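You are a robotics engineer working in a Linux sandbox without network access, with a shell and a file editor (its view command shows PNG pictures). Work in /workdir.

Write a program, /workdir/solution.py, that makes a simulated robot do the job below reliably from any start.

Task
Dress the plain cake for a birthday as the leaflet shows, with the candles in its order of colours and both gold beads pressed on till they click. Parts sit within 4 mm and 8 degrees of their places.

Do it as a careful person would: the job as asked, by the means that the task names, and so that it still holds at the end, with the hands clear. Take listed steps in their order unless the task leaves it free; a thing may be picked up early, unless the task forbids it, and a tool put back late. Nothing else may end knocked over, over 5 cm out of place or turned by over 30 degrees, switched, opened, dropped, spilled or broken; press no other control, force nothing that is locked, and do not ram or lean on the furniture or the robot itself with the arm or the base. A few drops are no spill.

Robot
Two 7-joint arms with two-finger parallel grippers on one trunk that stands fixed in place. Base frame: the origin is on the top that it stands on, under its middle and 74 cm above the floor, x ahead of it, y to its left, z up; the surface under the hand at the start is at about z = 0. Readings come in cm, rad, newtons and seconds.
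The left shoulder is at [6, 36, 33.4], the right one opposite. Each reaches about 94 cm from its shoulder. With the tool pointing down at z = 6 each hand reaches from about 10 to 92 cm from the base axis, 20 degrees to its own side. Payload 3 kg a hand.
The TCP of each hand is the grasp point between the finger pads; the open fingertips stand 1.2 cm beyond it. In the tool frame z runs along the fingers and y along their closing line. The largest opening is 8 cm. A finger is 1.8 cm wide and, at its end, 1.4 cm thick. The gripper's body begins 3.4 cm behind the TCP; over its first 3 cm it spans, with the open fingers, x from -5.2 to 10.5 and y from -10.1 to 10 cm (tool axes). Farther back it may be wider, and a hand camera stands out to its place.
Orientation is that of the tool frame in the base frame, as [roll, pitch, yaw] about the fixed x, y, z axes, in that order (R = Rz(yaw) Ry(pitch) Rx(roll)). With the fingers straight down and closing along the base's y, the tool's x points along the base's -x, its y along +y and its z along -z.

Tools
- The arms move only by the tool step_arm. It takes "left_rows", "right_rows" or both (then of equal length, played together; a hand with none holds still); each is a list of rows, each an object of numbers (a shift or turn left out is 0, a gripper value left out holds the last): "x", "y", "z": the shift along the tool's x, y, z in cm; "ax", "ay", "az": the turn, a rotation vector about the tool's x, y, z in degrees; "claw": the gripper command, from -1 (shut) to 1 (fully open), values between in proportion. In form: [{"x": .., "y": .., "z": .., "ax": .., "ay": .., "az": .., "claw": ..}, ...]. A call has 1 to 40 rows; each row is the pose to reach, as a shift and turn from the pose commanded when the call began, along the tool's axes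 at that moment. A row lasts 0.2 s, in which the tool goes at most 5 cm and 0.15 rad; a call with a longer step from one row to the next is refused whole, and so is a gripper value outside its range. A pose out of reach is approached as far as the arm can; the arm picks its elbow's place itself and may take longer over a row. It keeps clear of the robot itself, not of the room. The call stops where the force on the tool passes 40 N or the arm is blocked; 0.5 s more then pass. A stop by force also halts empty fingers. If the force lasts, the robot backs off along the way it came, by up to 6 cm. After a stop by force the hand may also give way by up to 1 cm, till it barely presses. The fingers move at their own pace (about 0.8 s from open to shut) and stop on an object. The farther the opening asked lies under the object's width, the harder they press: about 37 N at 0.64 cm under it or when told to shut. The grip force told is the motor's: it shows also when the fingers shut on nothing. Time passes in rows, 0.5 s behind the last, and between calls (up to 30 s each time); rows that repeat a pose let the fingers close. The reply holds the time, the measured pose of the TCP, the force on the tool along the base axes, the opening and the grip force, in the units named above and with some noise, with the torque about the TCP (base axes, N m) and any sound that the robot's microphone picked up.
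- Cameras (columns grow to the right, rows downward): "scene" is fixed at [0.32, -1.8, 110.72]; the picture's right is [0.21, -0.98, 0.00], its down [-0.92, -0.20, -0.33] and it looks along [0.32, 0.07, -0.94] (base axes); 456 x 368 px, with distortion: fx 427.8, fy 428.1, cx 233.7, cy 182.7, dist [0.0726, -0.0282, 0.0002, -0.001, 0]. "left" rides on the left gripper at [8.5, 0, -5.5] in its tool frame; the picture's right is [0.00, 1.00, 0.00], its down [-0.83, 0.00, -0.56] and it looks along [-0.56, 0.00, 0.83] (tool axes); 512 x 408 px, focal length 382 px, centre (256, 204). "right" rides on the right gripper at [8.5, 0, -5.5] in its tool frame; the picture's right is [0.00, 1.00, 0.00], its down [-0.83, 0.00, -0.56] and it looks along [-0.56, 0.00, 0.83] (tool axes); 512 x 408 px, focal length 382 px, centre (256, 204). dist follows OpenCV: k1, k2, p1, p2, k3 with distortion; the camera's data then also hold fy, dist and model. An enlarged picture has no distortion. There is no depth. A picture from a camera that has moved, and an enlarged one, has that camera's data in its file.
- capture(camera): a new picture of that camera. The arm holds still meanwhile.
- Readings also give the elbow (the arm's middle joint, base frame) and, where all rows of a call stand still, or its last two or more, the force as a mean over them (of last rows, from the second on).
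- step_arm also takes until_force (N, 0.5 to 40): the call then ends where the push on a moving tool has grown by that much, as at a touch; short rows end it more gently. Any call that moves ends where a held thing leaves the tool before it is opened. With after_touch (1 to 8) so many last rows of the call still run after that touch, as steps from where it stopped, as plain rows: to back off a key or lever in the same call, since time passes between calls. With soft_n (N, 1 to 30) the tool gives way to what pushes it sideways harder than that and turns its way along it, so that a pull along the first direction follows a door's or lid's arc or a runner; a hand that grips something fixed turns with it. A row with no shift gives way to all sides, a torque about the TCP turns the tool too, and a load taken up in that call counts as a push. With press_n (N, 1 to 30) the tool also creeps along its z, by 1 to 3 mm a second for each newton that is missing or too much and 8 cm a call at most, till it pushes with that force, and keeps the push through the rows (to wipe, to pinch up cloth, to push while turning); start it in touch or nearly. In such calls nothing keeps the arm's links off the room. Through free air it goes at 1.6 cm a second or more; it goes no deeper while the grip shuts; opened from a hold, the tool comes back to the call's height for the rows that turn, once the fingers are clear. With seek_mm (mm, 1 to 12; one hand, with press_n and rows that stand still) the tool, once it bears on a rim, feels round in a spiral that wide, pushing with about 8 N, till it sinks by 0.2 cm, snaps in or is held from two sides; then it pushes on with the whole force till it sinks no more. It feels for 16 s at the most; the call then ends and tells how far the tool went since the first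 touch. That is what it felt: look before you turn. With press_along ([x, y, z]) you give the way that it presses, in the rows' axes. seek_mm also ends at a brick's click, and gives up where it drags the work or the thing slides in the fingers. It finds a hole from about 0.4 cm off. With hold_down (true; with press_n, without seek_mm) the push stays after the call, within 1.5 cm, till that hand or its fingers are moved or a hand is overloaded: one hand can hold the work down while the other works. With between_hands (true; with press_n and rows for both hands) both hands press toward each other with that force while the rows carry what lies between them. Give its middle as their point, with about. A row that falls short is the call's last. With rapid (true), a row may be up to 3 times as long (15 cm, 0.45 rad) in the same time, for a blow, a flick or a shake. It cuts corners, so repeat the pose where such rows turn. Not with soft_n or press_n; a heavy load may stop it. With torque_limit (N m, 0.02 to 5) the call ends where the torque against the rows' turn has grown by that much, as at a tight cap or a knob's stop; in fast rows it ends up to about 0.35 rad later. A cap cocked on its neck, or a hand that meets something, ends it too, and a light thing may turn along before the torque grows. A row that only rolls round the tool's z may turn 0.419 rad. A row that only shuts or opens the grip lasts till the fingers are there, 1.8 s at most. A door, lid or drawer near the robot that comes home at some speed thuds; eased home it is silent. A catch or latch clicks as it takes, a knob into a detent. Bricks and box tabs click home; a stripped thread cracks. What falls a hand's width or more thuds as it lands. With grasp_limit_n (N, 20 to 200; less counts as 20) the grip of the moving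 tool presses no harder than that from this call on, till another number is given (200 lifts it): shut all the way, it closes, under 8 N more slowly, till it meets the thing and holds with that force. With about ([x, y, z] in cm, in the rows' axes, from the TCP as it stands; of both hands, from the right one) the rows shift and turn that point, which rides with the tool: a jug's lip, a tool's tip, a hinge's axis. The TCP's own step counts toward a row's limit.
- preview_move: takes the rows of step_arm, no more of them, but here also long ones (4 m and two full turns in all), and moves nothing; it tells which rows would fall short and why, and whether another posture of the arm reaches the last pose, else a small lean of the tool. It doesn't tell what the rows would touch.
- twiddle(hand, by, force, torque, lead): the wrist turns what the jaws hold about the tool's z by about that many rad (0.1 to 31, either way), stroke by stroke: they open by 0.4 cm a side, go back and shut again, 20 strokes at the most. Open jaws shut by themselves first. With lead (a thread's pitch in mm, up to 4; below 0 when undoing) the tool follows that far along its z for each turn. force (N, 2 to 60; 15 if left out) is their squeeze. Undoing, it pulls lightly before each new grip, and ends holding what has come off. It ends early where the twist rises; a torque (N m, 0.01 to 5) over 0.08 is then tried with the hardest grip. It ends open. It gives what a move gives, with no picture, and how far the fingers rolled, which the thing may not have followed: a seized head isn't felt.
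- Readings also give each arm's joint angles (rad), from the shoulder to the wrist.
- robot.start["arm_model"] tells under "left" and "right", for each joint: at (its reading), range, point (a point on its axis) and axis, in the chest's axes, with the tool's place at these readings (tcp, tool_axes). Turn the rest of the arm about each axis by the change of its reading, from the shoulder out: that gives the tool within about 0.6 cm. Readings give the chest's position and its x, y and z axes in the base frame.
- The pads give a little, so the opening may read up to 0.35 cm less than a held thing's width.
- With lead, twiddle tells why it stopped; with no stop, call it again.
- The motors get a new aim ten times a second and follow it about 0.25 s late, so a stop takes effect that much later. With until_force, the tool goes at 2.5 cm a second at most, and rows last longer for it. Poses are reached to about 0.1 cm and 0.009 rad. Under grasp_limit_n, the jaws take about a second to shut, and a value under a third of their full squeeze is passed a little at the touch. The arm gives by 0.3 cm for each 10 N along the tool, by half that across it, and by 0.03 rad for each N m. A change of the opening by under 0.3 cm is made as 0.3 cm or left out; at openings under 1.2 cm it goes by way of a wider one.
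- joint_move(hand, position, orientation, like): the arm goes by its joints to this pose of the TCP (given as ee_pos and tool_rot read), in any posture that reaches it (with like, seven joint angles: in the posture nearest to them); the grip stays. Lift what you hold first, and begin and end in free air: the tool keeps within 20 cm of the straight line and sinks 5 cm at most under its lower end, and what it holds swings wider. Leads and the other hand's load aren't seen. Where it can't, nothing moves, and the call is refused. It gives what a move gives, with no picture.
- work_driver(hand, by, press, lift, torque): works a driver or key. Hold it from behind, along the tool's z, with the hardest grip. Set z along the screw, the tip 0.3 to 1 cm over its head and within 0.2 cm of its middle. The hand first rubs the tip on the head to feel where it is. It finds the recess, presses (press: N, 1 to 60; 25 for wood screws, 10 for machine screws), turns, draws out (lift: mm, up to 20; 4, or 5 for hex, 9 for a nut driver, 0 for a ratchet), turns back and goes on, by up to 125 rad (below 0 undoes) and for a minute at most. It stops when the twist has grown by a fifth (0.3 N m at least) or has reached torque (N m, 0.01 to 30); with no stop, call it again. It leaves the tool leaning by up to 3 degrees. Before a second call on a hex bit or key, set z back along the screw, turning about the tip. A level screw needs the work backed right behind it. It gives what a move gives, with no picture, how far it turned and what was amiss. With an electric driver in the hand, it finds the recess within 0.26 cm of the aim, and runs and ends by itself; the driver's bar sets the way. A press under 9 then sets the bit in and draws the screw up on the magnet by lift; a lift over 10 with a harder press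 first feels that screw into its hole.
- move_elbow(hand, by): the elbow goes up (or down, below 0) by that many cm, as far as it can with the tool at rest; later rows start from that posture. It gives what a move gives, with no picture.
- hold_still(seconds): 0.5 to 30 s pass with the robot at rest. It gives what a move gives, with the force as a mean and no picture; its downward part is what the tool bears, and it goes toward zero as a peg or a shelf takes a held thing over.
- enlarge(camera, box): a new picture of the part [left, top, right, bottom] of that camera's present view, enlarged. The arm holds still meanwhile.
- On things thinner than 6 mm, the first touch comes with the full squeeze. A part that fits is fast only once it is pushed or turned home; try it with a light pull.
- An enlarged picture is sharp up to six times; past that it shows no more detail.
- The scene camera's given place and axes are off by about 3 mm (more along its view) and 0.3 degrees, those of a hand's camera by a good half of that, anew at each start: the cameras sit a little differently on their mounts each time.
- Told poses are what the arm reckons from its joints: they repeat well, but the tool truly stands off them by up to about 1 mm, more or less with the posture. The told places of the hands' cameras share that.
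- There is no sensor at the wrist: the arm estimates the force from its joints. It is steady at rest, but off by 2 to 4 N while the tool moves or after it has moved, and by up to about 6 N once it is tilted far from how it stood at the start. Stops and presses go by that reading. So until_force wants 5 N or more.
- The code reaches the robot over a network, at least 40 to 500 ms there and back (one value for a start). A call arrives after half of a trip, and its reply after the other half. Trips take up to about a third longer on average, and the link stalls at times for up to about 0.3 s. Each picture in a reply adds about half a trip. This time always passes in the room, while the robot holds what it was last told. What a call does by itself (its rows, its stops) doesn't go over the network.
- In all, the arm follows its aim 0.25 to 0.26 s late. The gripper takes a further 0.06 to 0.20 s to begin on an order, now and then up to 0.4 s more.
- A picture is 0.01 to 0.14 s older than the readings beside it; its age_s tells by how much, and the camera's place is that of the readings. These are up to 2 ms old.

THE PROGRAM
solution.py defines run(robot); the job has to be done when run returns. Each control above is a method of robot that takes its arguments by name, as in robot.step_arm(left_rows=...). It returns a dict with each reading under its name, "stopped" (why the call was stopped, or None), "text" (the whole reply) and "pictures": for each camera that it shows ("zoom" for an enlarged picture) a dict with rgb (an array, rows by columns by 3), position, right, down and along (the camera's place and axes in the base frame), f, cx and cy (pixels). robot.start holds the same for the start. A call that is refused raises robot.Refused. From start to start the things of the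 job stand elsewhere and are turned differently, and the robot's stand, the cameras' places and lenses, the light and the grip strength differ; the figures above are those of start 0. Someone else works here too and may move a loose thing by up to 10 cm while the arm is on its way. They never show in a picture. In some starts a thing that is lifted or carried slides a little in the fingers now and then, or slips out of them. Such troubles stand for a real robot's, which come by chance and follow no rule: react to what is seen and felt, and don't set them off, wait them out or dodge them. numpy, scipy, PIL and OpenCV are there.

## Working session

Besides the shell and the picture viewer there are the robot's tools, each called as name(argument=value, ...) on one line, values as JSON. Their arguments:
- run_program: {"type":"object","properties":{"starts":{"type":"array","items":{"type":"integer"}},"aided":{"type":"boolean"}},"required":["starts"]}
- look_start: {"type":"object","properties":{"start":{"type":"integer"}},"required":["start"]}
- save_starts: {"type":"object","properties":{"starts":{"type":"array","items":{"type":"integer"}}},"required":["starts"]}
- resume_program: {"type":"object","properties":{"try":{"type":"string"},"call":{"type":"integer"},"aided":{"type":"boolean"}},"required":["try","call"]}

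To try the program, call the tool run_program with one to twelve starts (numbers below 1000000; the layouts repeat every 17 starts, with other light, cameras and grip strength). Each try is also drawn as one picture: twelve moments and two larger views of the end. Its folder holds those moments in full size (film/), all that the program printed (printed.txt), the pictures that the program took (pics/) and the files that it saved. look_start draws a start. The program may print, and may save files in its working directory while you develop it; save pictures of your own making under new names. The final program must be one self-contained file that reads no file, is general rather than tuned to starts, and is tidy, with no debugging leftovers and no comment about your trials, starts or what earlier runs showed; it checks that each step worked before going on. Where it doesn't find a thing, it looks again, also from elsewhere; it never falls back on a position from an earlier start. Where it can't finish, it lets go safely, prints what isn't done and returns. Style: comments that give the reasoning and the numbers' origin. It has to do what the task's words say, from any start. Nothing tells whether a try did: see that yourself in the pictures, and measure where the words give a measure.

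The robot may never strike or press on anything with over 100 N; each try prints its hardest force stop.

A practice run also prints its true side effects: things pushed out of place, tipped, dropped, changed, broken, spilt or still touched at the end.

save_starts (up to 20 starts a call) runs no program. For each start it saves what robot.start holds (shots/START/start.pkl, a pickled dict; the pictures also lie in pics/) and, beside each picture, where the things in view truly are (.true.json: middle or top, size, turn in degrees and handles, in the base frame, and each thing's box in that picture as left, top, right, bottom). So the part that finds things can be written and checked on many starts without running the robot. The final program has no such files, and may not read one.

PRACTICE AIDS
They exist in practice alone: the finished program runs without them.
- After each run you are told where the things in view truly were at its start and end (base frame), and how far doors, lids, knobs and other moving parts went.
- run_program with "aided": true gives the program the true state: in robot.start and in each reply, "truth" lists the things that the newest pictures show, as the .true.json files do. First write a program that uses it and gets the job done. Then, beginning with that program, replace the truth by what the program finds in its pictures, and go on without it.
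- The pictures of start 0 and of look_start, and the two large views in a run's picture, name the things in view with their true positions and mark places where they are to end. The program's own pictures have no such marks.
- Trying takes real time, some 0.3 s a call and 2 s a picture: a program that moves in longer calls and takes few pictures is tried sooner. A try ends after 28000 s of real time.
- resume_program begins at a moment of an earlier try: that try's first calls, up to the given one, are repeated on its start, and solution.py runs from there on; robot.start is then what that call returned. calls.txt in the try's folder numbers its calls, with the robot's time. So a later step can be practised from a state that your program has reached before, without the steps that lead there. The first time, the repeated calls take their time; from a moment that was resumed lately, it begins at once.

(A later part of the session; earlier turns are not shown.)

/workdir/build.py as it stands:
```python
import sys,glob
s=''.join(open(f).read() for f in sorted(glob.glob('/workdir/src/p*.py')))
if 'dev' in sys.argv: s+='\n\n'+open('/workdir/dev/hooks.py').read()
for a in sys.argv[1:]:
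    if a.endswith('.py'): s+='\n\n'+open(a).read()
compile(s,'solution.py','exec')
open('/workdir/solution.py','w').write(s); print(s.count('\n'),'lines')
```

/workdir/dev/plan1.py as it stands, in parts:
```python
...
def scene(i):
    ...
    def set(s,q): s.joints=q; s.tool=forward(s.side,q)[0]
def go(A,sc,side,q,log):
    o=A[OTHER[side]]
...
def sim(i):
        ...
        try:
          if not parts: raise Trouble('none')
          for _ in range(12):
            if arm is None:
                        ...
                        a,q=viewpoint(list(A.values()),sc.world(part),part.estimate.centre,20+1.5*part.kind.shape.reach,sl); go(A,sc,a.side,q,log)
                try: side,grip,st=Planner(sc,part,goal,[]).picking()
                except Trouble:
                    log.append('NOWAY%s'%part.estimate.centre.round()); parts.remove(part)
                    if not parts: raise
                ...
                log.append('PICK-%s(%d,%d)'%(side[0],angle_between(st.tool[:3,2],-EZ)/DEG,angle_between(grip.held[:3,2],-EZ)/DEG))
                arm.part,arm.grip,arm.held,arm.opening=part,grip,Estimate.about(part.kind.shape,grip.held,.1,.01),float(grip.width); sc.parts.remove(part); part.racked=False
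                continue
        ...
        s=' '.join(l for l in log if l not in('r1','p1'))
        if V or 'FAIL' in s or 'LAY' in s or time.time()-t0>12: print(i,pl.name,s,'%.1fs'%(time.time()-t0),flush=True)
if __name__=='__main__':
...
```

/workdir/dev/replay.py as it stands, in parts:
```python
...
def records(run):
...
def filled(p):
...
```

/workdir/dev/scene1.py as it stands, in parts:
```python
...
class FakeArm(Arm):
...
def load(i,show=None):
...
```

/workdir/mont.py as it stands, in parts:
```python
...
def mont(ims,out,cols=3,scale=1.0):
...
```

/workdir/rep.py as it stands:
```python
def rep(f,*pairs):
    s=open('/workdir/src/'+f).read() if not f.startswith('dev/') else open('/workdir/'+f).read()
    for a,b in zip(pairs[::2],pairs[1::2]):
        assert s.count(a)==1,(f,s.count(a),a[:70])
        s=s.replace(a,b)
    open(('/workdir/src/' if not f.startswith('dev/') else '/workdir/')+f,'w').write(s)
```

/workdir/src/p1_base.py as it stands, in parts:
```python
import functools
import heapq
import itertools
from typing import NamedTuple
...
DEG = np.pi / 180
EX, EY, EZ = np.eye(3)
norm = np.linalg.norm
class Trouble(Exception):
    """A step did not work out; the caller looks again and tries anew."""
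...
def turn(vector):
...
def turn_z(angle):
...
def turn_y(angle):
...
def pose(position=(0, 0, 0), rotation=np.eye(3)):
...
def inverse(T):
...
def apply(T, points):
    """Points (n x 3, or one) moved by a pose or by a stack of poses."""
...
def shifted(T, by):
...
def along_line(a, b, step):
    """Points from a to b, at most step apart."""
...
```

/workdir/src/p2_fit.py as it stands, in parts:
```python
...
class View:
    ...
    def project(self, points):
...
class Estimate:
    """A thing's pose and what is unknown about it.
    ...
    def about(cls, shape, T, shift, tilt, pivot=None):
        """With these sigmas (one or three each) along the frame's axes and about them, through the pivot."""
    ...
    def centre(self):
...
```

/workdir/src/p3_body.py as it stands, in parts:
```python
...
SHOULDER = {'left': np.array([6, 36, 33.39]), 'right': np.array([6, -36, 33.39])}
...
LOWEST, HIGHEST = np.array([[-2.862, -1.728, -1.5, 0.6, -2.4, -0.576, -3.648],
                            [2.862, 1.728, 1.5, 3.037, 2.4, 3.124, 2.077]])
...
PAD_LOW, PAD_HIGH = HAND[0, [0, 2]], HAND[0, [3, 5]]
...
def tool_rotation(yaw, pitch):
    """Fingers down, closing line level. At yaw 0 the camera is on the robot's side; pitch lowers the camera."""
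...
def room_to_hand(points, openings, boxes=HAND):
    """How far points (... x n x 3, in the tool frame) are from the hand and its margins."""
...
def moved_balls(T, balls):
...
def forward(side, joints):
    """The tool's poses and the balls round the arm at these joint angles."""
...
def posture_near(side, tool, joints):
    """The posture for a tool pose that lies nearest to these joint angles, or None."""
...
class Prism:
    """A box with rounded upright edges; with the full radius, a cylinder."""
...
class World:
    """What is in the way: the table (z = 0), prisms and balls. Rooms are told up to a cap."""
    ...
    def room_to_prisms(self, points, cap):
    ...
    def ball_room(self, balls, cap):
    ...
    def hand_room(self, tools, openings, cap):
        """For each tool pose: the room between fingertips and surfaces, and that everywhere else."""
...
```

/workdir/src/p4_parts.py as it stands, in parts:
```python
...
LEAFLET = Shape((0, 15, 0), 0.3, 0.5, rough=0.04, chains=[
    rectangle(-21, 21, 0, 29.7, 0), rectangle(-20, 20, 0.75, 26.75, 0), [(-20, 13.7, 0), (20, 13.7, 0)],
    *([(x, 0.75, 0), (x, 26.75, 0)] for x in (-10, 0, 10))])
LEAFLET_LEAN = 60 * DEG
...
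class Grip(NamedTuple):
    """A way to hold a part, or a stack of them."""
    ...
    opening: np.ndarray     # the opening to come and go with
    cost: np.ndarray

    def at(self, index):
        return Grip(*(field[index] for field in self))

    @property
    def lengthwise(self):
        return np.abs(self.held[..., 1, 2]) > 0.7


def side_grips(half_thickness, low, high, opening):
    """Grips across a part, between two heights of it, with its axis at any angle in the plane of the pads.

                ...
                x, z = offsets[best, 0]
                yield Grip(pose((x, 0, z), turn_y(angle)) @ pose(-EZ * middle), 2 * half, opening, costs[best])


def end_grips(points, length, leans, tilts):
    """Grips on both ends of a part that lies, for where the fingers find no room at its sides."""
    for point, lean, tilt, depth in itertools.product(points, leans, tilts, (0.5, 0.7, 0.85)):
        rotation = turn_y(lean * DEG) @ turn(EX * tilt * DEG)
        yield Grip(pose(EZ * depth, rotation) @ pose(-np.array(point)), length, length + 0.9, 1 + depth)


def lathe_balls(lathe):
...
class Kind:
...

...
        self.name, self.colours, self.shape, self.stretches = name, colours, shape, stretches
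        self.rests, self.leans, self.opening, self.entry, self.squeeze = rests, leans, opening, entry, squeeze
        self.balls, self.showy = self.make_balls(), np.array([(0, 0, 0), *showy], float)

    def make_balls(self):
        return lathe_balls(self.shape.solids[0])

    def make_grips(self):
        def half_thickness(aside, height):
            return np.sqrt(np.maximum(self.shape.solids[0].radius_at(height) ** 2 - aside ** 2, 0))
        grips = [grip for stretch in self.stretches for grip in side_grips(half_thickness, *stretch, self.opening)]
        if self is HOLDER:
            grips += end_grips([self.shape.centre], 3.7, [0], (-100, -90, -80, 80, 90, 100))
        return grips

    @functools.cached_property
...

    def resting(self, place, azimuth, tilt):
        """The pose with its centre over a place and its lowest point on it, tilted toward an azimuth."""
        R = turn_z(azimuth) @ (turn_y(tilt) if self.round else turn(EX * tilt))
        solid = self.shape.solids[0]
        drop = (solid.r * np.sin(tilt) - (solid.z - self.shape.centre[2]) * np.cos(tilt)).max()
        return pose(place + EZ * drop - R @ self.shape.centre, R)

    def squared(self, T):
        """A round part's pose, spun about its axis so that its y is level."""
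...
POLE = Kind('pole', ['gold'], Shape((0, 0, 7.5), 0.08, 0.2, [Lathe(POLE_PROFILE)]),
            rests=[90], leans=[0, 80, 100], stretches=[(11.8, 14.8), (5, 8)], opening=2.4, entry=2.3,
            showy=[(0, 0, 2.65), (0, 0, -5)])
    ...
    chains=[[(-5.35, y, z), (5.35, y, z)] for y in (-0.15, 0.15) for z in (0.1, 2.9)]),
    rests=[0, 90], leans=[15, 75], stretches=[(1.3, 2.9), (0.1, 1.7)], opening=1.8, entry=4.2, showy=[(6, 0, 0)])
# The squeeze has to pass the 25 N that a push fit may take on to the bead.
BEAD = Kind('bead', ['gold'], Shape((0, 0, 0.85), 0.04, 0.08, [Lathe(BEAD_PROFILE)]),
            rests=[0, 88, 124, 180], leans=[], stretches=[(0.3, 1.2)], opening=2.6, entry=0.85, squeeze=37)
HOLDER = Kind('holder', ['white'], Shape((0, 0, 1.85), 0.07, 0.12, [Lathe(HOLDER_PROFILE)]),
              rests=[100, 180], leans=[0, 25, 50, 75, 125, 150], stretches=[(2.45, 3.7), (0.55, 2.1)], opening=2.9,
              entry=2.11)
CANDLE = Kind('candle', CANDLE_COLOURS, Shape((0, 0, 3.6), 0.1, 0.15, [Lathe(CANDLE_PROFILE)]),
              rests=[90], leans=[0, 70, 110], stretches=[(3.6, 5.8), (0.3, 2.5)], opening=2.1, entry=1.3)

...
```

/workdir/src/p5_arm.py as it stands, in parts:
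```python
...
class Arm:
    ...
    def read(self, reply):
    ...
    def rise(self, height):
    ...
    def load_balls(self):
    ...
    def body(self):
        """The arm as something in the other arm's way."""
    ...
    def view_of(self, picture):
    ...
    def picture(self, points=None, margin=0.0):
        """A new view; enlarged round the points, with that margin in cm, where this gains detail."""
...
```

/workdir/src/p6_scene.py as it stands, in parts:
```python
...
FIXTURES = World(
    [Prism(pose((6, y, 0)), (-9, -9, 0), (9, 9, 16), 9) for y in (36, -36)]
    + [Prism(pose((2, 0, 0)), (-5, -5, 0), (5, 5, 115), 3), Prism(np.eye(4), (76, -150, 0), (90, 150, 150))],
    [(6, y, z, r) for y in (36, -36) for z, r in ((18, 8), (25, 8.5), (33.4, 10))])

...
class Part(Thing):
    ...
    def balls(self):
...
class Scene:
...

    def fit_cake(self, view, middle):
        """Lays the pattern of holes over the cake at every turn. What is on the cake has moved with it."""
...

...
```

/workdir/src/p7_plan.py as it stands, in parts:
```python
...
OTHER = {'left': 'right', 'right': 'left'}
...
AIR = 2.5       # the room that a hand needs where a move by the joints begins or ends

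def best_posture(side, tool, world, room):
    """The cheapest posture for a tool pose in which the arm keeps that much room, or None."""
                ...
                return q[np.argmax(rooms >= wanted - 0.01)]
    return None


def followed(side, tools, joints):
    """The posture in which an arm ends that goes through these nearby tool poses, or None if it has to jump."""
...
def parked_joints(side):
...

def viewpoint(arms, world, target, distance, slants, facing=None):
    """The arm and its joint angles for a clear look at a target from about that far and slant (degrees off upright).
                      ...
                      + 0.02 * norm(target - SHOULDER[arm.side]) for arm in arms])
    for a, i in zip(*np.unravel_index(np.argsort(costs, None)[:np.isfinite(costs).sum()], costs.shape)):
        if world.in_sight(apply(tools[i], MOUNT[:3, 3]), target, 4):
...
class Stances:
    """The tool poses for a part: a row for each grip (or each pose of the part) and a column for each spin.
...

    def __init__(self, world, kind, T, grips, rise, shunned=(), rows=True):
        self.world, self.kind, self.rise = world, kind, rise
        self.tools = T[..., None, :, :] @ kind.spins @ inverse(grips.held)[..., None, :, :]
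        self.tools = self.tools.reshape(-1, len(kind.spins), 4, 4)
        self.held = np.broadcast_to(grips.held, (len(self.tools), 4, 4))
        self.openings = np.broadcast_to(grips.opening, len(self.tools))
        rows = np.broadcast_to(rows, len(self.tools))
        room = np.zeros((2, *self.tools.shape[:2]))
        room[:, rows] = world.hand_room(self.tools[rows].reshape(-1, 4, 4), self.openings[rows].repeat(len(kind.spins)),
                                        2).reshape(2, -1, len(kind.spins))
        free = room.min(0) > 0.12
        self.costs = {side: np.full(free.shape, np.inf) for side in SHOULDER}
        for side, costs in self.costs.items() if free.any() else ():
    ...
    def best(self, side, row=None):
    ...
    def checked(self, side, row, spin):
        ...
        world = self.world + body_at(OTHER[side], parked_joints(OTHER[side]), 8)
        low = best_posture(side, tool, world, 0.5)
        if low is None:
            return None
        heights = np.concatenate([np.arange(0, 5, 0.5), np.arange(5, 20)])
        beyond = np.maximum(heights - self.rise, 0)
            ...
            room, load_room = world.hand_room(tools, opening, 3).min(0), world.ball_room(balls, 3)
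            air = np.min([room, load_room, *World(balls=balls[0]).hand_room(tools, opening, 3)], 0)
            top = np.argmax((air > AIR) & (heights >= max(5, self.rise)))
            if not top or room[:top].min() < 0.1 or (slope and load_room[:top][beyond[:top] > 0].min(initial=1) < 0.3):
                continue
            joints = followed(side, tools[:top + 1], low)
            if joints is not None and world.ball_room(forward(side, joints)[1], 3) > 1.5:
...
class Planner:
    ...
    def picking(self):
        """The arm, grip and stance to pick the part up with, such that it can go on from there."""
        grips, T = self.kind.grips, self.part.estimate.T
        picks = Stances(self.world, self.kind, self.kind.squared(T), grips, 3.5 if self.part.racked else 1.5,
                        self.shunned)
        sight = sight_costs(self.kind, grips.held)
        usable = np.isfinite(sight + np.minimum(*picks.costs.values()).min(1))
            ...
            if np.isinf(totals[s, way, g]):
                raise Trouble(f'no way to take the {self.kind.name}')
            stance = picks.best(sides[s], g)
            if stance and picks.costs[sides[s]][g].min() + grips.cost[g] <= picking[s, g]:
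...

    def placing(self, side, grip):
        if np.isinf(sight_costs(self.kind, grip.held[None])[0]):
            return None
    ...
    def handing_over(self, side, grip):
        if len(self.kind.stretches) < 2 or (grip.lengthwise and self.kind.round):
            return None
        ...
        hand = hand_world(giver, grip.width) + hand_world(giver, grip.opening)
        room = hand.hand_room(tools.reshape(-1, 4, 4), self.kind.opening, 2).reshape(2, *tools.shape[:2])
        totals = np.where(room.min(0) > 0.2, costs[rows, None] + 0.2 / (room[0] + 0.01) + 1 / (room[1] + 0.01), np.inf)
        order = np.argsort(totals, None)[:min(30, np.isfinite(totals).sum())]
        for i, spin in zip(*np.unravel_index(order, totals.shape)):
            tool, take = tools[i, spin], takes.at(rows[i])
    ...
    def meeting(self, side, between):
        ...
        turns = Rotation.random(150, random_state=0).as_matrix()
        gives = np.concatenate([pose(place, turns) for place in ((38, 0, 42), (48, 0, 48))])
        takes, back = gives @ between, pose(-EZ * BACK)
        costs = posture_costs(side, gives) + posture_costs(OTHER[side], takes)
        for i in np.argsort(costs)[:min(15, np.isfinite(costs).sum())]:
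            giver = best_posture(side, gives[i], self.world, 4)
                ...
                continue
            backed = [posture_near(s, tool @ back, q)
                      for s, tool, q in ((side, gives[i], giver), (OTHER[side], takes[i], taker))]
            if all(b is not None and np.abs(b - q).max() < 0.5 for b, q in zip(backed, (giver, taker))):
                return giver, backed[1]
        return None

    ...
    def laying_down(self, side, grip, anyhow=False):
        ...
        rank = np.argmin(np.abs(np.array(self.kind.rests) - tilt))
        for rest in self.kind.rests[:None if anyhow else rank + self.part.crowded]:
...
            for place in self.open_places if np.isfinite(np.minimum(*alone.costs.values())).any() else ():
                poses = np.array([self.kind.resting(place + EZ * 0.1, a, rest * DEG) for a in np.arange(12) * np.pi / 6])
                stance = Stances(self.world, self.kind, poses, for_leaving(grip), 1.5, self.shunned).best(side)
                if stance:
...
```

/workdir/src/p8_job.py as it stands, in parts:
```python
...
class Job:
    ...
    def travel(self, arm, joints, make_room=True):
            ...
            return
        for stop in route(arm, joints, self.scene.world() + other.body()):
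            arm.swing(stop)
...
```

View /workdir/v/a.png

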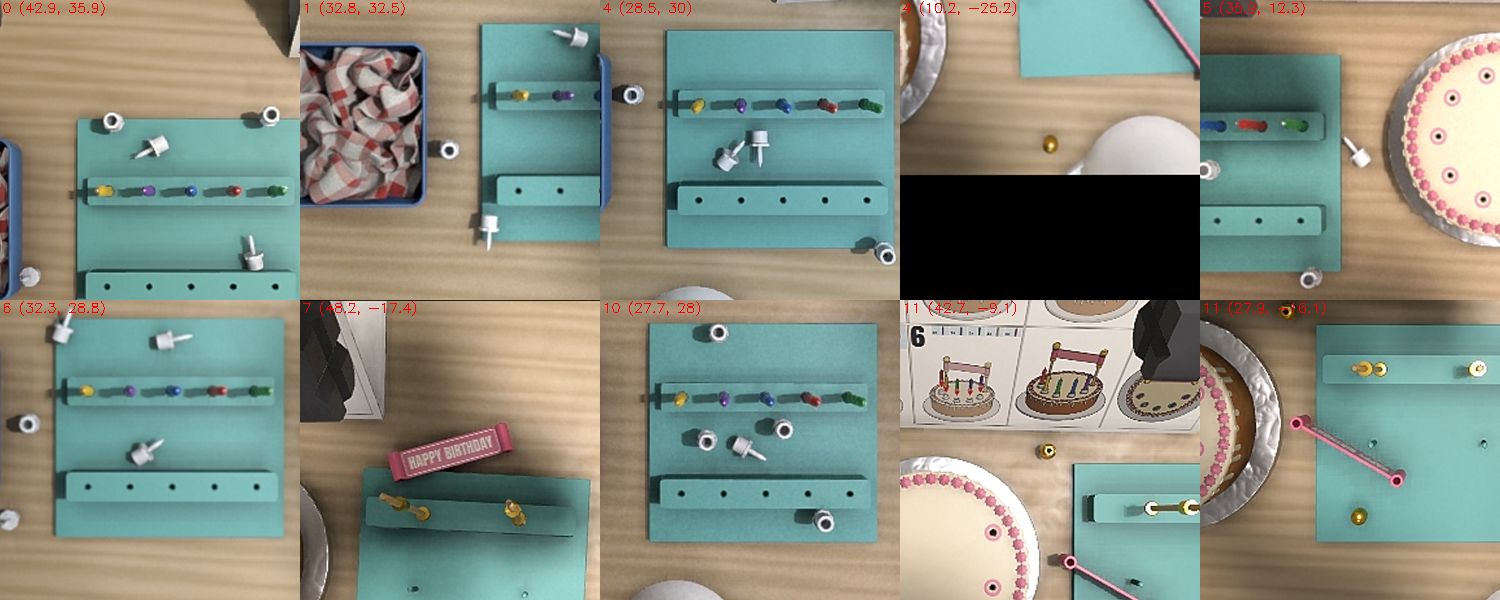

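```bash
cd /workdir; cat > /tmp/a.py <<'E'
import sys; sys.path.insert(0,'/workdir/dev')
from scene1 import *
import replay
rec=replay.records('021_start4'); P=[replay.filled(p) for n,a,r in rec[1:] for p in r['pictures'].values()]
A=FakeArm(); ims=[]
st=pickle.load(open('shots/4/start.pkl','rb'))
for v,y,box in ((A.view_of(P[-1]),36,(230,200,512,408)),(A.view_of(P[5]),-36,(100,0,382,208)),(A.view_of(P[7]),36,(130,0,412,208))):
    im=cv2.resize(v.rgb[:,:,::-1].copy(),None,fx=2,fy=2,interpolation=cv2.INTER_CUBIC)
    for z,r,c in ((0,7.5,(0,0,255)),(7,7.5,(0,255,0)),(14,7.5,(255,0,0))):
        a=np.arange(0,360,6)*DEG
        for p in v.project(np.stack([6+r*np.cos(a),y+r*np.sin(a),0*a+z],1)): cv2.circle(im,tuple((p*2).astype(int)),1,c,-1)
    ims.append(im[box[1]*2:box[3]*2,box[0]*2:box[2]*2])
mont(ims,'v/a.png',3,.9)
E
python3 /tmp/a.py
```

```text
(no output)
```

View /workdir/v/a.png

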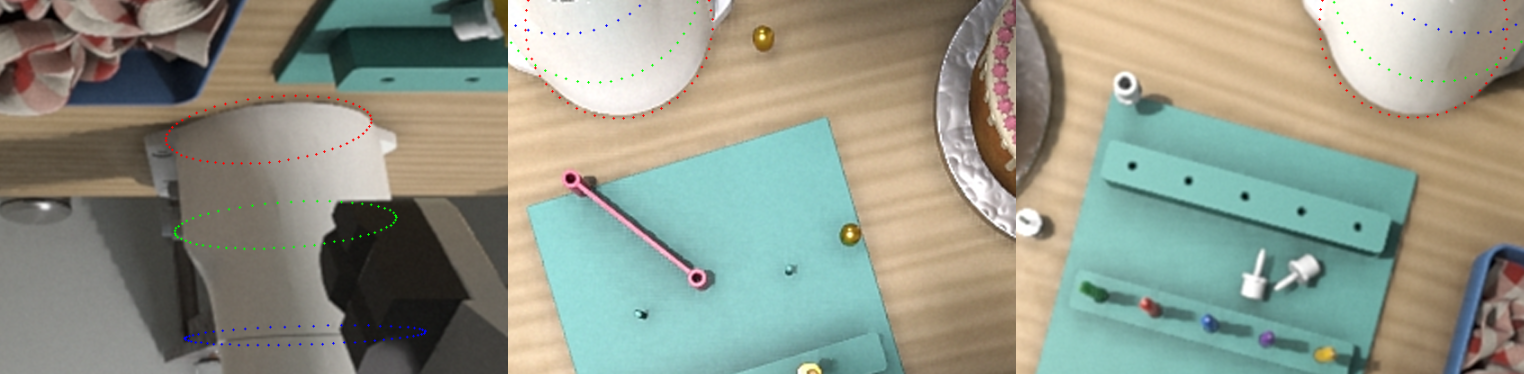

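```bash
cd /workdir; python3 - <<'E'
from rep import rep
rep('p6_scene.py',"""    [Prism(pose((6, y, 0)), (-9, -9, 0), (9, 9, 16), 9) for y in (36, -36)]
""","""    [Prism(pose((6, y, 0)), *box) for y in (36, -36) for box in (
        ((-16, -9.8, 0), (1, 9.8, 3)), ((-16, -7.4, 0), (7.4, 7.4, 10), 7.4), ((-6, -6, 0), (6, 6, 26), 6))]
""","for z, r in ((18, 8), (25, 8.5), (33.4, 10))])","for z, r in ((26, 8), (33.4, 10))])")
rep('p4_parts.py','''    cost: np.ndarray

''','''    cost: np.ndarray
    rough: np.ndarray       # whether the part may shift as the fingers shut, so that it can only be laid down again

''',
"2 * half, opening, costs[best])","2 * half,\n                           2 * half + 1.1, costs[best], False)",
"def side_grips(half_thickness, low, high, opening):","def side_grips(half_thickness, low, high):",
'''def end_grips(points, length, leans, tilts):
    """Grips on both ends of a part that lies, for where the fingers find no room at its sides."""
    for point, lean, tilt, depth in itertools.product(points, leans, tilts, (0.5, 0.7, 0.85)):
        rotation = turn_y(lean * DEG) @ turn(EX * tilt * DEG)
        yield Grip(pose(EZ * depth, rotation) @ pose(-np.array(point)), length, length + 0.9, 1 + depth)
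''','''def lathe_skin(lathe):
    """Points on the surface, 3 mm apart along the profile."""
    profile = np.stack([lathe.r, lathe.z], 1)
    r, z = np.vstack([along_line(a, b, 0.3)[1:] for a, b in zip(profile, profile[1:])]).T
    return (turn_z(np.arange(12) * np.pi / 6)[:, None] @ np.stack([r, 0 * r, z], 1)[..., None]).reshape(-1, 3) + lathe.at
''',
"def __init__(self, name, colours, shape, rests, leans, stretches, opening, entry, squeeze=25, showy=()):","def __init__(self, name, colours, shape, rests, leans, stretches, entry, squeeze=25, showy=()):",
"""        self.rests, self.leans, self.opening, self.entry, self.squeeze = rests, leans, opening, entry, squeeze
        self.balls, self.showy = self.make_balls(), np.array([(0, 0, 0), *showy], float)

    def make_balls(self):
        return lathe_balls(self.shape.solids[0])
""","""        self.rests, self.leans, self.entry, self.squeeze = rests, leans, entry, squeeze
        self.showy = np.array([(0, 0, 0), *showy], float)
        self.balls, self.skin = self.make_hull()

    def make_hull(self):
        return lathe_balls(self.shape.solids[0]), lathe_skin(self.shape.solids[0])
""",
"""        grips = [grip for stretch in self.stretches for grip in side_grips(half_thickness, *stretch, self.opening)]
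        if self is HOLDER:
            grips += end_grips([self.shape.centre], 3.7, [0], (-100, -90, -80, 80, 90, 100))
        return grips
""","""        return [grip for stretch in self.stretches for grip in side_grips(half_thickness, *stretch)]
""",
'''    def resting(self''','''    def between_pads(self, held, margin=0.0):
        """The least and greatest y of what lies between the pads, widened by a margin, of a part held so."""
        x, y, z = np.moveaxis(apply(held.astype(np.float32), self.skin.astype(np.float32)), -1, 0)
        inside = (np.abs(x) < PAD_HIGH[0] + margin) & (z < PAD_HIGH[1] + margin)
        return np.where(inside, y, 9).min(-1), np.where(inside, y, -9).max(-1)

    def rough_grips(self, T, count):
        """Grips drawn at random, from any side and also off the fingers' middle, for a part in a tight spot."""
        draw = np.random.default_rng(count).uniform
        roll, aside = 30 * DEG * draw(-1, 1, count) ** 3, 3 * draw(-1, 1, count) ** 3
        R = tool_rotation(draw(0, 2 * np.pi, count), draw(-45, 25, count) * DEG)
        R = R @ Rotation.from_rotvec(np.outer(roll, EX)).as_matrix()
        cores = self.cores()[draw(0, len(self.cores()), count).astype(int)]
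        offsets = np.stack([draw(-0.55, 0.55, count), aside, draw(0.1, 0.85, count)], 1)
        held = pose(offsets, np.swapaxes(R, 1, 2)) @ pose(-apply(T, cores)) @ T
        (low, high), opening = self.between_pads(held), 2 * np.abs(self.between_pads(held, 0.25)).max(0) + 0.7
        cost = 2 * (high - low) / (high - low).min() + np.abs(low + high) + 2 * np.abs(roll) + norm(offsets[:, ::2], axis=1)
        grips = Grip(held, high - low, np.maximum(opening, 1.3), cost, np.ones(count, bool))
        return grips.at((opening < 7.9) & (high - low < 4))

    def cores(self):
        """Points on the axis that a rough grip has to enclose."""
        return np.outer(np.mean(self.stretches, 1), EZ)

    def resting(self''',
'''    def make_balls(self):
        web = [(x, 0, z, 0.25) for x in np.linspace(-5, 5, 15) for z in (0.3, 1.5, 2.7)]
        return np.vstack([lathe_balls(sleeve) for sleeve in self.shape.solids[:2]] + [web])
''','''    def make_hull(self):
        sleeves = self.shape.solids[:2]
        web = np.array([(x, 0, z, 0.25) for x in np.linspace(-5, 5, 15) for z in (0.3, 1.5, 2.7)])
        faces = [(x, y, z) for x in np.linspace(-5.3, 5.3, 22) for y in (-0.15, 0.15) for z in np.linspace(0.1, 2.9, 6)]
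        return np.vstack([*map(lathe_balls, sleeves), web]), np.vstack([*map(lathe_skin, sleeves), faces])

    def cores(self):
        return np.array([(x, 0, z) for x in (-6, 6) for z in (0.8, 1.5, 2.2)], float)
''',
'''        grips = [grip for stretch in self.stretches for grip in side_grips(half_thickness, *stretch, self.opening)
                 if abs(grip.held[2, 2]) > 0.7]
        # Lying flat, it is taken by a sleeve's ends: the web would buckle if squeezed edge to edge.
        return grips + list(end_grips([(-6.3, 0, 1.5), (6.3, 0, 1.5)], 3, range(0, 360, 15), (-90, 90)))
''','''        grips = [grip for stretch in self.stretches for grip in side_grips(half_thickness, *stretch)
                 if abs(grip.held[2, 2]) > 0.7]
        # Lying flat, it is taken by a sleeve's ends: the web would buckle if squeezed edge to edge.
        for x, lean, tilt, depth in itertools.product((-6.3, 6.3), range(0, 360, 15), (-90, 90), (0.5, 0.7, 0.85)):
            held = pose(EZ * depth, turn_y(lean * DEG) @ turn(EX * tilt * DEG)) @ pose((-x, 0, -1.5))
            grips.append(Grip(held, 3, 4, 1 + depth, False))
        return grips
''',
" opening=2.4,",""," opening=1.8,",""," opening=2.6,","",""" opening=2.9,
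              entry=2.11)"""," entry=2.11)"," opening=2.1,","")
rep('p7_plan.py',"""    def __init__(self, world, kind, T, grips, rise, shunned=(), rows=True):
        self.world, self.kind, self.rise = world, kind, rise
        self.tools = T[..., None, :, :] @ kind.spins @ inverse(grips.held)[..., None, :, :]
        self.tools = self.tools.reshape(-1, len(kind.spins), 4, 4)
        self.held = np.broadcast_to(grips.held, (len(self.tools), 4, 4))
        self.openings = np.broadcast_to(grips.opening, len(self.tools))
        rows = np.broadcast_to(rows, len(self.tools))
        room = np.zeros((2, *self.tools.shape[:2]))
        room[:, rows] = world.hand_room(self.tools[rows].reshape(-1, 4, 4), self.openings[rows].repeat(len(kind.spins)),
                                        2).reshape(2, -1, len(kind.spins))
        free = room.min(0) > 0.12
""","""    def __init__(self, world, kind, T, grips, rise, shunned=(), rows=True):
        self.world, self.kind, self.rise = world, kind, rise
        spins = kind.spins[:1] if np.all(grips.rough) else kind.spins
        self.tools = (T[..., None, :, :] @ spins @ inverse(grips.held)[..., None, :, :]).reshape(-1, len(spins), 4, 4)
        self.held = np.broadcast_to(grips.held, (len(self.tools), 4, 4))
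        self.openings, self.widths = (np.broadcast_to(a, len(self.tools)) for a in (grips.opening, grips.width))
        room = np.zeros((2, *self.tools.shape[:2]))
        free = np.broadcast_to(np.reshape(rows, (-1, 1)), room.shape[1:])
        room[:, free] = world.hand_room(self.tools[free], self.openings[np.nonzero(free)[0]], 2)
        free = room.min(0) > 0.12
""",
"""        low = best_posture(side, tool, world, 0.5)
        if low is None:
            return None
""","""        shutting = np.linspace(opening, self.widths[row], 5)
        if self.world.hand_room(np.array([tool] * len(shutting)), shutting, 1).min() < 0.03:
            return None
        low = best_posture(side, tool, world, 0.5)
        if low is None:
            return None
        skin = apply(tool @ self.held[row], self.kind.skin)
""",
"""            air = np.min([room, load_room, *World(balls=balls[0]).hand_room(tools, opening, 3)], 0)
            top = np.argmax((air > AIR) & (heights >= max(5, self.rise)))
            if not top or room[:top].min() < 0.1 or (slope and load_room[:top][beyond[:top] > 0].min(initial=1) < 0.3):
                continue
""","""            own_room = room_to_hand(apply(inverse(tools), skin), opening).min(1)
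            top = np.argmax((np.min([room, load_room, own_room], 0) > AIR) & (heights >= max(5, self.rise)))
            if not top or min(room[:top].min(), own_room[:top].min()) < 0.1:
                continue
            if slope and load_room[:top][beyond[:top] > 0].min(initial=1) < 0.3:
                continue
""",
"""        grips, T = self.kind.grips, self.part.estimate.T
        picks = Stances(self.world, self.kind, self.kind.squared(T), grips, 3.5 if self.part.racked else 1.5,
                        self.shunned)
""","""        grips, T = self.kind.grips, self.scene.grounded(self.part)
        picks = Stances(self.world, self.kind, self.kind.squared(T), grips, 3.5 if self.part.racked else 1.5,
                        self.shunned)
""",
"                raise Trouble(f'no way to take the {self.kind.name}')\n","                return None\n",
"""    def placing(self, side, grip):
        if np.isinf(""","""    def rough_picking(self):
        \"\"\"The same for a part that no proper grip can take where it is. It is only carried into the open.\"\"\"
        T = self.scene.grounded(self.part)
        for count in () if self.part.racked else (6000, 40000):
            grips = self.kind.rough_grips(T, count)
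            picks = Stances(self.world, self.kind, T, grips, 1.5, self.shunned)
            costs = np.array([picks.costs[side][:, 0] + grips.cost for side in SHOULDER])
            for s, g in cheapest(costs, 150):
                side, grip = list(SHOULDER)[s], grips.at(g)
                shut = grip._replace(held=self.kind.centred(grip.held))
                # Off the middle, the part is pushed there by one finger, so its way must be level and free.
                pushed = apply(picks.tools[g, 0] @ np.linspace(grip.held, shut.held, 4), self.kind.skin)
                if self.world.room(pushed + EZ * 0.15, 1).min() > 0 and (stance := picks.best(side, g)):
                    if self.laying_down(side, shut):
                        return side, grip, stance
        return None

    def placing(self, side, grip):
        if grip.rough or np.isinf(""",
"        if len(self.kind.stretches) < 2 or (grip.lengthwise and self.kind.round):","        if len(self.kind.stretches) < 2 or grip.rough:",
"self.kind.opening, 2).reshape(2, *tools.shape[:2])","takes.opening[rows].repeat(tools.shape[1]), 2)\n        room = room.reshape(2, *tools.shape[:2])",
"""        order = np.argsort(totals, None)[:min(30, np.isfinite(totals).sum())]
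        for i, spin in zip(*np.unravel_index(order, totals.shape)):""","        for i, spin in cheapest(totals, 30):",
"        for i in np.argsort(costs)[:min(15, np.isfinite(costs).sum())]:","        for i, in cheapest(costs, 15):",
"    for a, i in zip(*np.unravel_index(np.argsort(costs, None)[:np.isfinite(costs).sum()], costs.shape)):","    for a, i in cheapest(costs):",
"def best_posture(",'''def cheapest(costs, count=None):
    """The indices of the finite costs, the lowest first."""
    return zip(*np.unravel_index(np.argsort(costs, None)[:np.isfinite(costs).sum()][:count], costs.shape))


def best_posture(''',
"""        for rest in self.kind.rests[:None if anyhow else rank + self.part.crowded]:
            alone = Stances(World(), self.kind, self.kind.resting(np.array([40, 0, 0.05]), 0, rest * DEG), grip, 1.5)
            for place in self.open_places if np.isfinite(np.minimum(*alone.costs.values())).any() else ():
                poses = np.array([self.kind.resting(place + EZ * 0.1, a, rest * DEG) for a in np.arange(12) * np.pi / 6])
""","""        rests = [self.kind.resting(np.zeros(3), 0, rest * DEG)
                 for rest in self.kind.rests[:None if anyhow else rank + self.part.crowded]]
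        # Out of a rough grip it is put down just as it lay.
        as_it_lay = self.kind.standing_on(np.zeros(3), self.part.origin[:3, :3])
        for rest in [as_it_lay] if grip.rough else rests + [as_it_lay] * anyhow:
            turned = pose(EZ * 0.1, turn_z(np.arange(12) * np.pi / 6)) @ rest
            alone = Stances(World(), self.kind, shifted(turned[::4], EX * 40), grip, 1.5)
            for place in self.open_places if np.isfinite(np.minimum(*alone.costs.values())).any() else ():
                poses = shifted(turned, place)
""")
rep('p4_parts.py','''        """The pose with its centre over a place and its lowest point on it, tilted toward an azimuth."""
        R = turn_z(azimuth) @ (turn_y(tilt) if self.round else turn(EX * tilt))
        solid = self.shape.solids[0]
        drop = (solid.r * np.sin(tilt) - (solid.z - self.shape.centre[2]) * np.cos(tilt)).max()
        return pose(place + EZ * drop - R @ self.shape.centre, R)
''','''        return self.standing_on(place, turn_z(azimuth) @ (turn_y(tilt) if self.round else turn(EX * tilt)))

    def standing_on(self, place, R):
        """The pose, turned so, with its centre over a place and its lowest point on it."""
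        return pose(place - R @ self.shape.centre * (1, 1, 0) - EZ * (self.skin @ R[2]).min(), R)
''',
'''    def rough_grips(''','''    def centred(self, held):
        """Where the fingers push a part to as they shut."""
        return shifted(held, -EY * np.mean(self.between_pads(held)))

    def rough_grips(''',
'''
    @property
    def lengthwise(self):
        return np.abs(self.held[..., 1, 2]) > 0.7
''','')
rep('p6_scene.py','''    def fit_cake(''','''    def grounded(self, part):
        """A part's pose, raised if the pictures put it a little into what it lies on."""
        T, world = part.estimate.T, self.world(without=part)
        lifts = np.arange(0, 0.5, 0.02)
        clear = world.room_to_prisms(apply(T, part.kind.skin) + lifts[:, None, None] * EZ, 1).min(1) > 0
        return T if part.racked else shifted(T, EZ * max(lifts[np.argmax(clear)] - 0.02, 0))

    def fit_cake(''')
rep('dev/plan1.py',"""                try: side,grip,st=Planner(sc,part,goal,[]).picking()
                except Trouble:
""","""                P=Planner(sc,part,goal,[]); r=P.picking() or P.rough_picking()
                if r: side,grip,st=r
                else:
""","if not parts: raise\n","if not parts: raise Trouble('no way')\n",
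"                arm.part,arm.grip,arm.held,arm.opening=part,grip,","                if grip.rough: log.append('ROUGH(w%.1f o%.1f)'%(grip.width,grip.opening)); grip=grip._replace(held=part.kind.centred(grip.held))\n                arm.part,arm.grip,arm.held,arm.opening=part,grip,",
"'LAY' in s or","'LAY' in s or 'NOWAY' in s or")
E
(timeout 570 python3 dev/plan1.py 0 5 > /tmp/o1 2>&1 &  timeout 570 python3 dev/plan1.py 4 1 >/tmp/o2 2>&1; wait); cat /tmp/o1 /tmp/o2 | tail -40
```

```text
0 bead on the right pole t179c PICK-r(0,179) LAY t179 PICK-r(39,139) r2 LAY t123 r2 r3 PICK-l(9,119) LAY t88 p2 r3 r2 PICK-l(12,99) r3 PLACE 37.5s
0 holder 2 t99c p2 PICK-l(16,95) ROUGH(w3.8 o4.6) r3 LAY t99 p2 r3 PICK-l(0,99) r2 r1 HAND(20) !!FAIL the left arm has no free way 24.3s
0 holder 3 t179c r2 PICK-l(29,149) r2 r1 HAND(0) !!FAIL the left arm has no free way 7.4s
5 holder 1 t100c r2 PICK-l(5,103) ROUGH(w2.3 o4.9) r3 LAY t100 p2 r2 p2 r3 PICK-l(0,99) r2 r1 HAND(30) PLACE 43.9s
4 bead on the left pole t0c r2 PICK-r(0,0) r2 PLACE 17.0s
4 bead on the right pole t0c r2 NOWAY[ 10. -25.   1.] !!FAIL no way 6.6s
4 holder 1 t179c r2 PICK-l(20,159) r2 !!FAIL the right arm has no free way 47.0s
4 holder 5 t0c r2 p2 r3 PICK-l(30,30) r5 PLACE 21.2s
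4 holder 2 t97c r3 NOWAY[29. 29.  2.] t100c r2 PICK-r(1,98) ROUGH(w2.4 o3.7) r3 LAY t100 PICK-r(20,79) ROUGH(w0.5 o2.8) LAY t100 PICK-r(20,79) ROUGH(w0.5 o2.5) r2 LAY t100 r2 PICK-r(11,110) ROUGH(w0.5 o2.6) r2 LAY t100 PICK-r(29,129) ROUGH(w0.5 o2.8) LAY t100 r2 PICK-r(7,93) ROUGH(w0.5 o4.9) !!FAIL loop 82.1s
4 holder 4 t97c r2 PICK-r(12,109) r3 LAY t99 PICK-r(3,102) ROUGH(w0.5 o1.3) LAY t99 PICK-r(3,102) ROUGH(w0.5 o1.3) LAY t99 PICK-r(3,102) ROUGH(w0.5 o1.3) LAY t99 PICK-r(3,102) ROUGH(w0.5 o1.3) LAY t99 PICK-r(3,102) ROUGH(w0.5 o1.3) LAY !!FAIL loop 58.2s
4 holder 3 t0c PICK-l(15,15) ROUGH(w2.0 o2.8) LAY t0 PICK-l(11,11) ROUGH(w1.6 o2.7) LAY t0 r2 r2 PICK-l(11,11) ROUGH(w1.6 o2.8) LAY t0 r2 r2 PICK-l(11,10) ROUGH(w1.6 o2.8) LAY t0 r2 r2 PICK-l(11,10) ROUGH(w1.6 o2.7) LAY t0 r2 r2 PICK-l(11,11) ROUGH(w1.6 o2.7) LAY !!FAIL loop 45.0s
4 purple candle t1c p3 PICK-l(19,20) r2 PLACE 16.4s
4 yellow candle t0c r3 PICK-l(19,20) r2 PLACE 12.7s
4 green candle t0c NOWAY[33. 18.  4.] !!FAIL no way 35.0s
1 holder 5 t100c PICK-l(19,119) r3 LAY t99 p2 r3 p3 !!FAIL the right arm has no free way 35.0s
1 holder 2 t99c PICK-l(17,109) ROUGH(w2.3 o3.8) r3 LAY t99 p2 r3 PICK-l(0,99) r2 r1 HAND(20) !!FAIL the left arm has no free way 12.4s
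1 holder 4 t98c r2 PICK-r(1,99) !!FAIL the left arm has no free way 45.0s
1 holder 3 t1c NOWAY[33. 32.  2.] !!FAIL no way 10.6s
```

```bash
cd /workdir; python3 - <<'E'
from rep import rep
rep('dev/plan1.py',"def go(A,","""_route=route
def route(arm,goal,world):
    try: return _route(arm,goal,world)
    except Trouble:
        import glob
        pickle.dump((arm.side,arm.joints,arm.opening,arm.load_balls(),goal,[p.__dict__ for p in world.prisms],world.balls),open('/tmp/route%d_%d.pkl'%(os.getpid(),len(glob.glob('/tmp/route*'))),'wb')); raise
def go(A,""")
E
rm -f /tmp/route*; (timeout 570 python3 dev/plan1.py 0 > /tmp/o1 2>&1 &  timeout 570 python3 dev/plan1.py 1 >/tmp/o2 2>&1; wait)
cat > dev/route1.py <<'E'
from lib import *
def cases():
  for f in sorted(glob.glob('/tmp/route*.pkl')):
    side,q,op,load,goal,PR,balls=pickle.load(open(f,'rb')); ps=[]
    for d in PR: p=Prism.__new__(Prism); p.__dict__=d; ps.append(p)
    class A: pass
    a=A(); a.side,a.joints,a.opening,a.load_balls=side,q,op,lambda load=load:load
    yield a,goal,World(ps,balls)
if __name__=='__main__':
  for a,goal,w in cases():
    for q in (a.joints,goal):
        T,b=forward(a.side,q)
        print(a.side,q,T[:3,3],T[:3,2],'hand',w.hand_room(T[None],a.opening,5)[:,0],'balls',[round(float(w.ball_room(x[None],5)),1) for x in b])
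E
python3 dev/route1.py
```

```text
left [-0.121  0.568  0.461  1.467  1.182  2.136 -1.982] [53.653  4.053 47.214] [-0.808 -0.579  0.112] hand [5.    1.872] balls [5.0, 5.0, 5.0, 5.0, 5.0, 5.0, 4.6, 1.5, -1.2, 4.2]
left [-0.45  -0.625 -0.068  2.443 -0.107  1.666 -0.19 ] [30.  52.2 40. ] [-0.327 -0.101 -0.94 ] hand [5. 5.] balls [5.0, 5.0, 5.0, 5.0, 5.0, 5.0, 5.0, 5.0, 5.0, 5.0]
left [-0.121  0.568  0.461  1.467  1.182  2.136 -1.982] [53.653  4.053 47.214] [-0.808 -0.579  0.112] hand [5.    1.872] balls [5.0, 5.0, 5.0, 5.0, 5.0, 5.0, 4.6, 1.5, -1.2, 4.2]
left [-0.45  -0.625 -0.068  2.443 -0.107  1.666 -0.19 ] [30.  52.2 40. ] [-0.327 -0.101 -0.94 ] hand [5. 5.] balls [5.0, 5.0, 5.0, 5.0, 5.0, 5.0, 5.0, 5.0, 5.0, 5.0]
right [-0.45  -0.625 -0.068  2.443 -0.107  1.666 -0.19 ] [ 30.  -52.2  40. ] [-0.327  0.101 -0.94 ] hand [5. 5.] balls [5.0, 5.0, 5.0, 5.0, 5.0, 5.0, 5.0, 5.0, 5.0, 5.0]
right [-0.214  0.533  1.312  2.803  2.205 -0.452 -1.159] [ 17.05  -18.      7.038] [-0.174  0.    -0.985] hand [5.    3.869] balls [5.0, 5.0, 5.0, 5.0, 5.0, 5.0, 5.0, 3.2, 5.0, 5.0]
left [-0.121  0.568  0.461  1.467  1.182  2.136 -1.982] [53.653  4.053 47.214] [-0.808 -0.579  0.112] hand [5.    1.872] balls [5.0, 5.0, 5.0, 5.0, 5.0, 5.0, 4.6, 1.5, -1.2, 4.2]
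left [-0.45  -0.625 -0.068  2.443 -0.107  1.666 -0.19 ] [30.  52.2 40. ] [-0.327 -0.101 -0.94 ] hand [5. 5.] balls [5.0, 5.0, 5.0, 5.0, 5.0, 5.0, 5.0, 5.0, 5.0, 5.0]
left [-0.45  -0.625 -0.068  2.443 -0.107  1.666 -0.19 ] [30.  52.2 40. ] [-0.327 -0.101 -0.94 ] hand [5. 5.] balls [5.0, 5.0, 5.0, 5.0, 5.0, 5.0, 5.0, 5.0, 5.0, 5.0]
left [0.131 0.472 0.047 1.358 1.216 2.212 0.794] [55.567  6.889 50.403] [-0.77  -0.631 -0.1  ] hand [ 5.    -0.185] balls [5.0, 5.0, 5.0, 5.0, 5.0, 5.0, 3.8, 2.0, -2.3, 2.8]
```

```bash
cd /workdir; python3 - <<'E'
from rep import rep
s=open('src/p7_plan.py').read()
a=s.index('def route('); b=s.index('def viewpoint(')
s=s[:a]+'''class Router:
    """Finds joint angles to pass through on the way to a goal, by growing a tree of free moves from each end."""
    chance = np.random.default_rng(0)

    def __init__(self, arm, goal, world):
        self.arm, self.world, self.ends = arm, world, np.array([arm.joints, goal])
        self.end_places, self.end_rooms = self.rooms(self.ends)

    def rooms(self, joints):
        tools, balls = forward(self.arm.side, joints)
        balls = np.concatenate([balls, moved_balls(tools, self.arm.load_balls())], 1)
        room = np.minimum(self.world.hand_room(tools, self.arm.opening, 4).min(0), self.world.ball_room(balls, 4))
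        return tools[:, :3, 3], room

    def reached(self, a, b, wanted):
        """The posture farthest along from a to b that one joint move gets to with the wanted room, or None."""
        steps = along_line(a, b, 0.05)
        places, room = self.rooms(steps)
        # Near both ends of the whole way it is enough to keep most of the room that is there.
        least = (np.minimum(0.6 * self.end_rooms, self.end_rooms - 0.1)
                 + 0.15 * norm(places[:, None] - self.end_places, axis=2)).min(1)
        count = np.argmin(np.append(room >= np.minimum(least, wanted), False))
        while count > 5 or count == len(steps):
            # joint_move takes no way that strays 20 cm from the straight line or sinks 5 cm under its lower end.
            way = places[:count]
            if (norm(way - np.linspace(way[0], way[-1], count), axis=1).max() < 17
                    and way[:, 2].min() > way[[0, -1], 2].min() - 4):
                return steps[count - 1]
            count = count * 2 // 3
        return None

    def aims(self, count):
        """Postures to grow toward: the other end, both ends raised, then any near the straight way."""
        yield self.ends[1]
        for height, end in itertools.product((12, 24), self.ends[::-1]):
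            raised = posture_near(self.arm.side, shifted(forward(self.arm.side, end)[0], EZ * height), end)
            yield parked_joints(self.arm.side) if raised is None else raised
        share = np.clip(self.chance.uniform(-0.3, 1.3, (4 * count, 1)), 0, 1)
        q = self.ends[0] + share * np.diff(self.ends, axis=0) + self.chance.normal(0, 0.5, (4 * count, 7))
        q = np.clip(q, LOWEST + 0.15, HIGHEST - 0.15)
        yield from q[self.rooms(q)[1] > 3.9][:count]

    def stops(self):
        for wanted, count in ((3.5, 40), (2, 150)):
            trees = [[[end]] for end in self.ends]      # each entry is a way from that end

            def grown(tree, toward):
                way = min(tree, key=lambda way: norm(way[-1] - toward))
                joints = self.reached(way[-1], toward, wanted)
                if joints is not None:
                    tree.append(way + [joints])
                return joints

            for i, toward in enumerate(self.aims(count)):
                new = grown(trees[i % 2], toward)
                if new is not None and np.array_equal(grown(trees[1 - i % 2], new), new):
                    return self.shortened(trees[0][-1] + trees[1][-1][-2::-1], wanted)
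        raise Trouble(f'the {self.arm.side} arm has no free way')

    def shortened(self, way, wanted):
        if len(way) == 1:
            return []
        i = next((i for i in range(len(way) - 1, 1, -1)
                  if np.array_equal(self.reached(way[0], way[i], wanted), way[i])), 1)
        return [way[i]] + self.shortened(way[i:], wanted)


'''+s[b:]
open('src/p7_plan.py','w').write(s)
rep('p1_base.py','import heapq\n','')
rep('p8_job.py',"route(arm, joints, self.scene.world() + other.body())","Router(arm, joints, self.scene.world() + other.body()).stops()")
rep('dev/plan1.py',"_route=route\n","_route=lambda *a:Router(*a).stops()\n")
rep('p7_plan.py',"((38, 0, 42), (48, 0, 48))","((36, 0, 42), (44, 0, 50))",
"""            backed = [posture_near(s, tool @ back, q)
                      for s, tool, q in ((side, gives[i], giver), (OTHER[side], takes[i], taker))]
            if all(b is not None and np.abs(b - q).max() < 0.5 for b, q in zip(backed, (giver, taker))):
                return giver, backed[1]
""","""            backed = {s: followed(s, tool @ back, q)
                      for s, tool, q in ((side, gives[i], giver), (OTHER[side], takes[i], taker))}
            if all(q is not None and self.world.ball_room(forward(s, q)[1], 4) > 3 for s, q in backed.items()):
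                return giver, backed[OTHER[side]]
""","takes, back = gives @ between, pose(-EZ * BACK)","takes, back = gives @ between, pose(np.linspace(0 * EZ, -EZ * BACK, 4))")
E
cat > dev/probe1.py <<'E'
def probe(robot):
    job=Job(robot)
    for arm in job.arms.values(): arm.rise(14)
    job.scene.leaflet=Estimate.about(LEAFLET,pose((45,0,.8),turn_z(-np.pi/2)@turn(EX*LEAFLET_LEAN)),1,1)
    for t,d,sl,f in (((11,0,8),45,(40,),0),((4,9,12),40,(45,),1.4),((9,3,30),35,(75,),0.9),((4,-9,12),40,(45,),-1.2)):
        try: job.go_look(np.array(t,float),d,sl,f).picture()
        except Trouble as e: print(e)
    job.finish()
E
python3 build.py dev dev/probe1.py
cat > /tmp/a.py <<'E'
import sys; sys.path.insert(0,'/workdir/dev')
from route1 import *
for a,goal,w in cases():
    t=time.time()
    try: print(len(Router(a,goal,w).stops()),time.time()-t)
    except Trouble as e: print(e,time.time()-t)
E
python3 /tmp/a.py
```

```text
2178 lines
1 0.09358763694763184
1 0.08359932899475098
2 3.1751818656921387
1 0.07872772216796875
1 0.06768417358398438
```

run_program(starts=[4])

```text
start 4: the program ran to its end; ended at 32 s after 19 calls; force stops 0; side effects: none; picture: runs/022_start4/film.png
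truly, at the start (base frame, cm): iced plain cake middle [22.0, -2.1, 3.8], turned -97.0 degrees; candle holder middle [28.2, 31.7, 1.9], turned 41.0 degrees; red candle middle [33.5, 22.1, 4.4], turned -90.0 degrees; candle holder middle [34.5, 42.2, 1.9], turned -125.0 degrees; yellow candle middle [33.5, 35.3, 4.4], turned -90.0 degrees; candle holder middle [28.7, 28.9, 1.9], turned -80.0 degrees; green candle middle [33.5, 17.7, 4.4], turned -90.0 degrees; blue candle middle [33.5, 26.5, 4.4], turned -90.0 degrees; purple candle middle [33.5, 30.9, 4.4], turned -90.0 degrees; banner pole middle [36.7, -28.8, 8.4], turned -88.0 degrees; banner pole middle [37.0, -38.8, 8.4], turned -88.0 degrees; birthday banner middle [22.9, -38.5, 2.3], turned -143.0 degrees; pole bead middle [27.2, -22.7, 1.7], turned -152.0 degrees; birthday cake leaflet middle [55.2, 6.5, 13.3], turned -87.0 degrees; candle board middle [29.5, 26.5, 1.6], turned -90.0 degrees; checked tea towel middle [30.7, 52.4, 2.2], its own corners [[22.4, 59.6, 0.5], [22.4, 46.3, 0.5], [38.0, 45.6, 4.0], [35.0, 59.6, 0.6]], 21% lying open
truly, at the end (base frame, cm): iced plain cake middle [22.0, -2.1, 3.8], turned -97.0 degrees; candle holder middle [28.2, 31.7, 1.9], turned 41.0 degrees; red candle middle [33.5, 22.1, 4.4], turned -90.0 degrees; candle holder middle [34.5, 42.2, 1.9], turned -125.0 degrees; yellow candle middle [33.5, 35.3, 4.4], turned -90.0 degrees; candle holder middle [28.7, 28.9, 1.9], turned -80.0 degrees; green candle middle [33.5, 17.7, 4.4], turned -90.0 degrees; candle holder middle [18.1, 15.9, 2.7], turned -113.0 degrees; blue candle middle [33.5, 26.5, 4.4], turned -90.0 degrees; purple candle middle [33.5, 30.9, 4.4], turned -90.0 degrees; banner pole middle [36.7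, -28.8, 8.4], turned -88.0 degrees; banner pole middle [37.0, -38.8, 8.4], turned -88.0 degrees; birthday banner middle [22.9, -38.5, 2.3], turned -143.0 degrees; pole bead middle [10.2, -25.2, 0.9], turned -154.0 degrees; pole bead middle [27.2, -22.7, 1.7], turned -152.0 degrees; checked tea towel middle [30.7, 52.4, 2.2], its own corners [[22.4, 59.6, 0.5], [22.4, 46.3, 0.5], [38.0, 45.6, 4.0], [35.0, 59.6, 0.6]], 21% lying open
```

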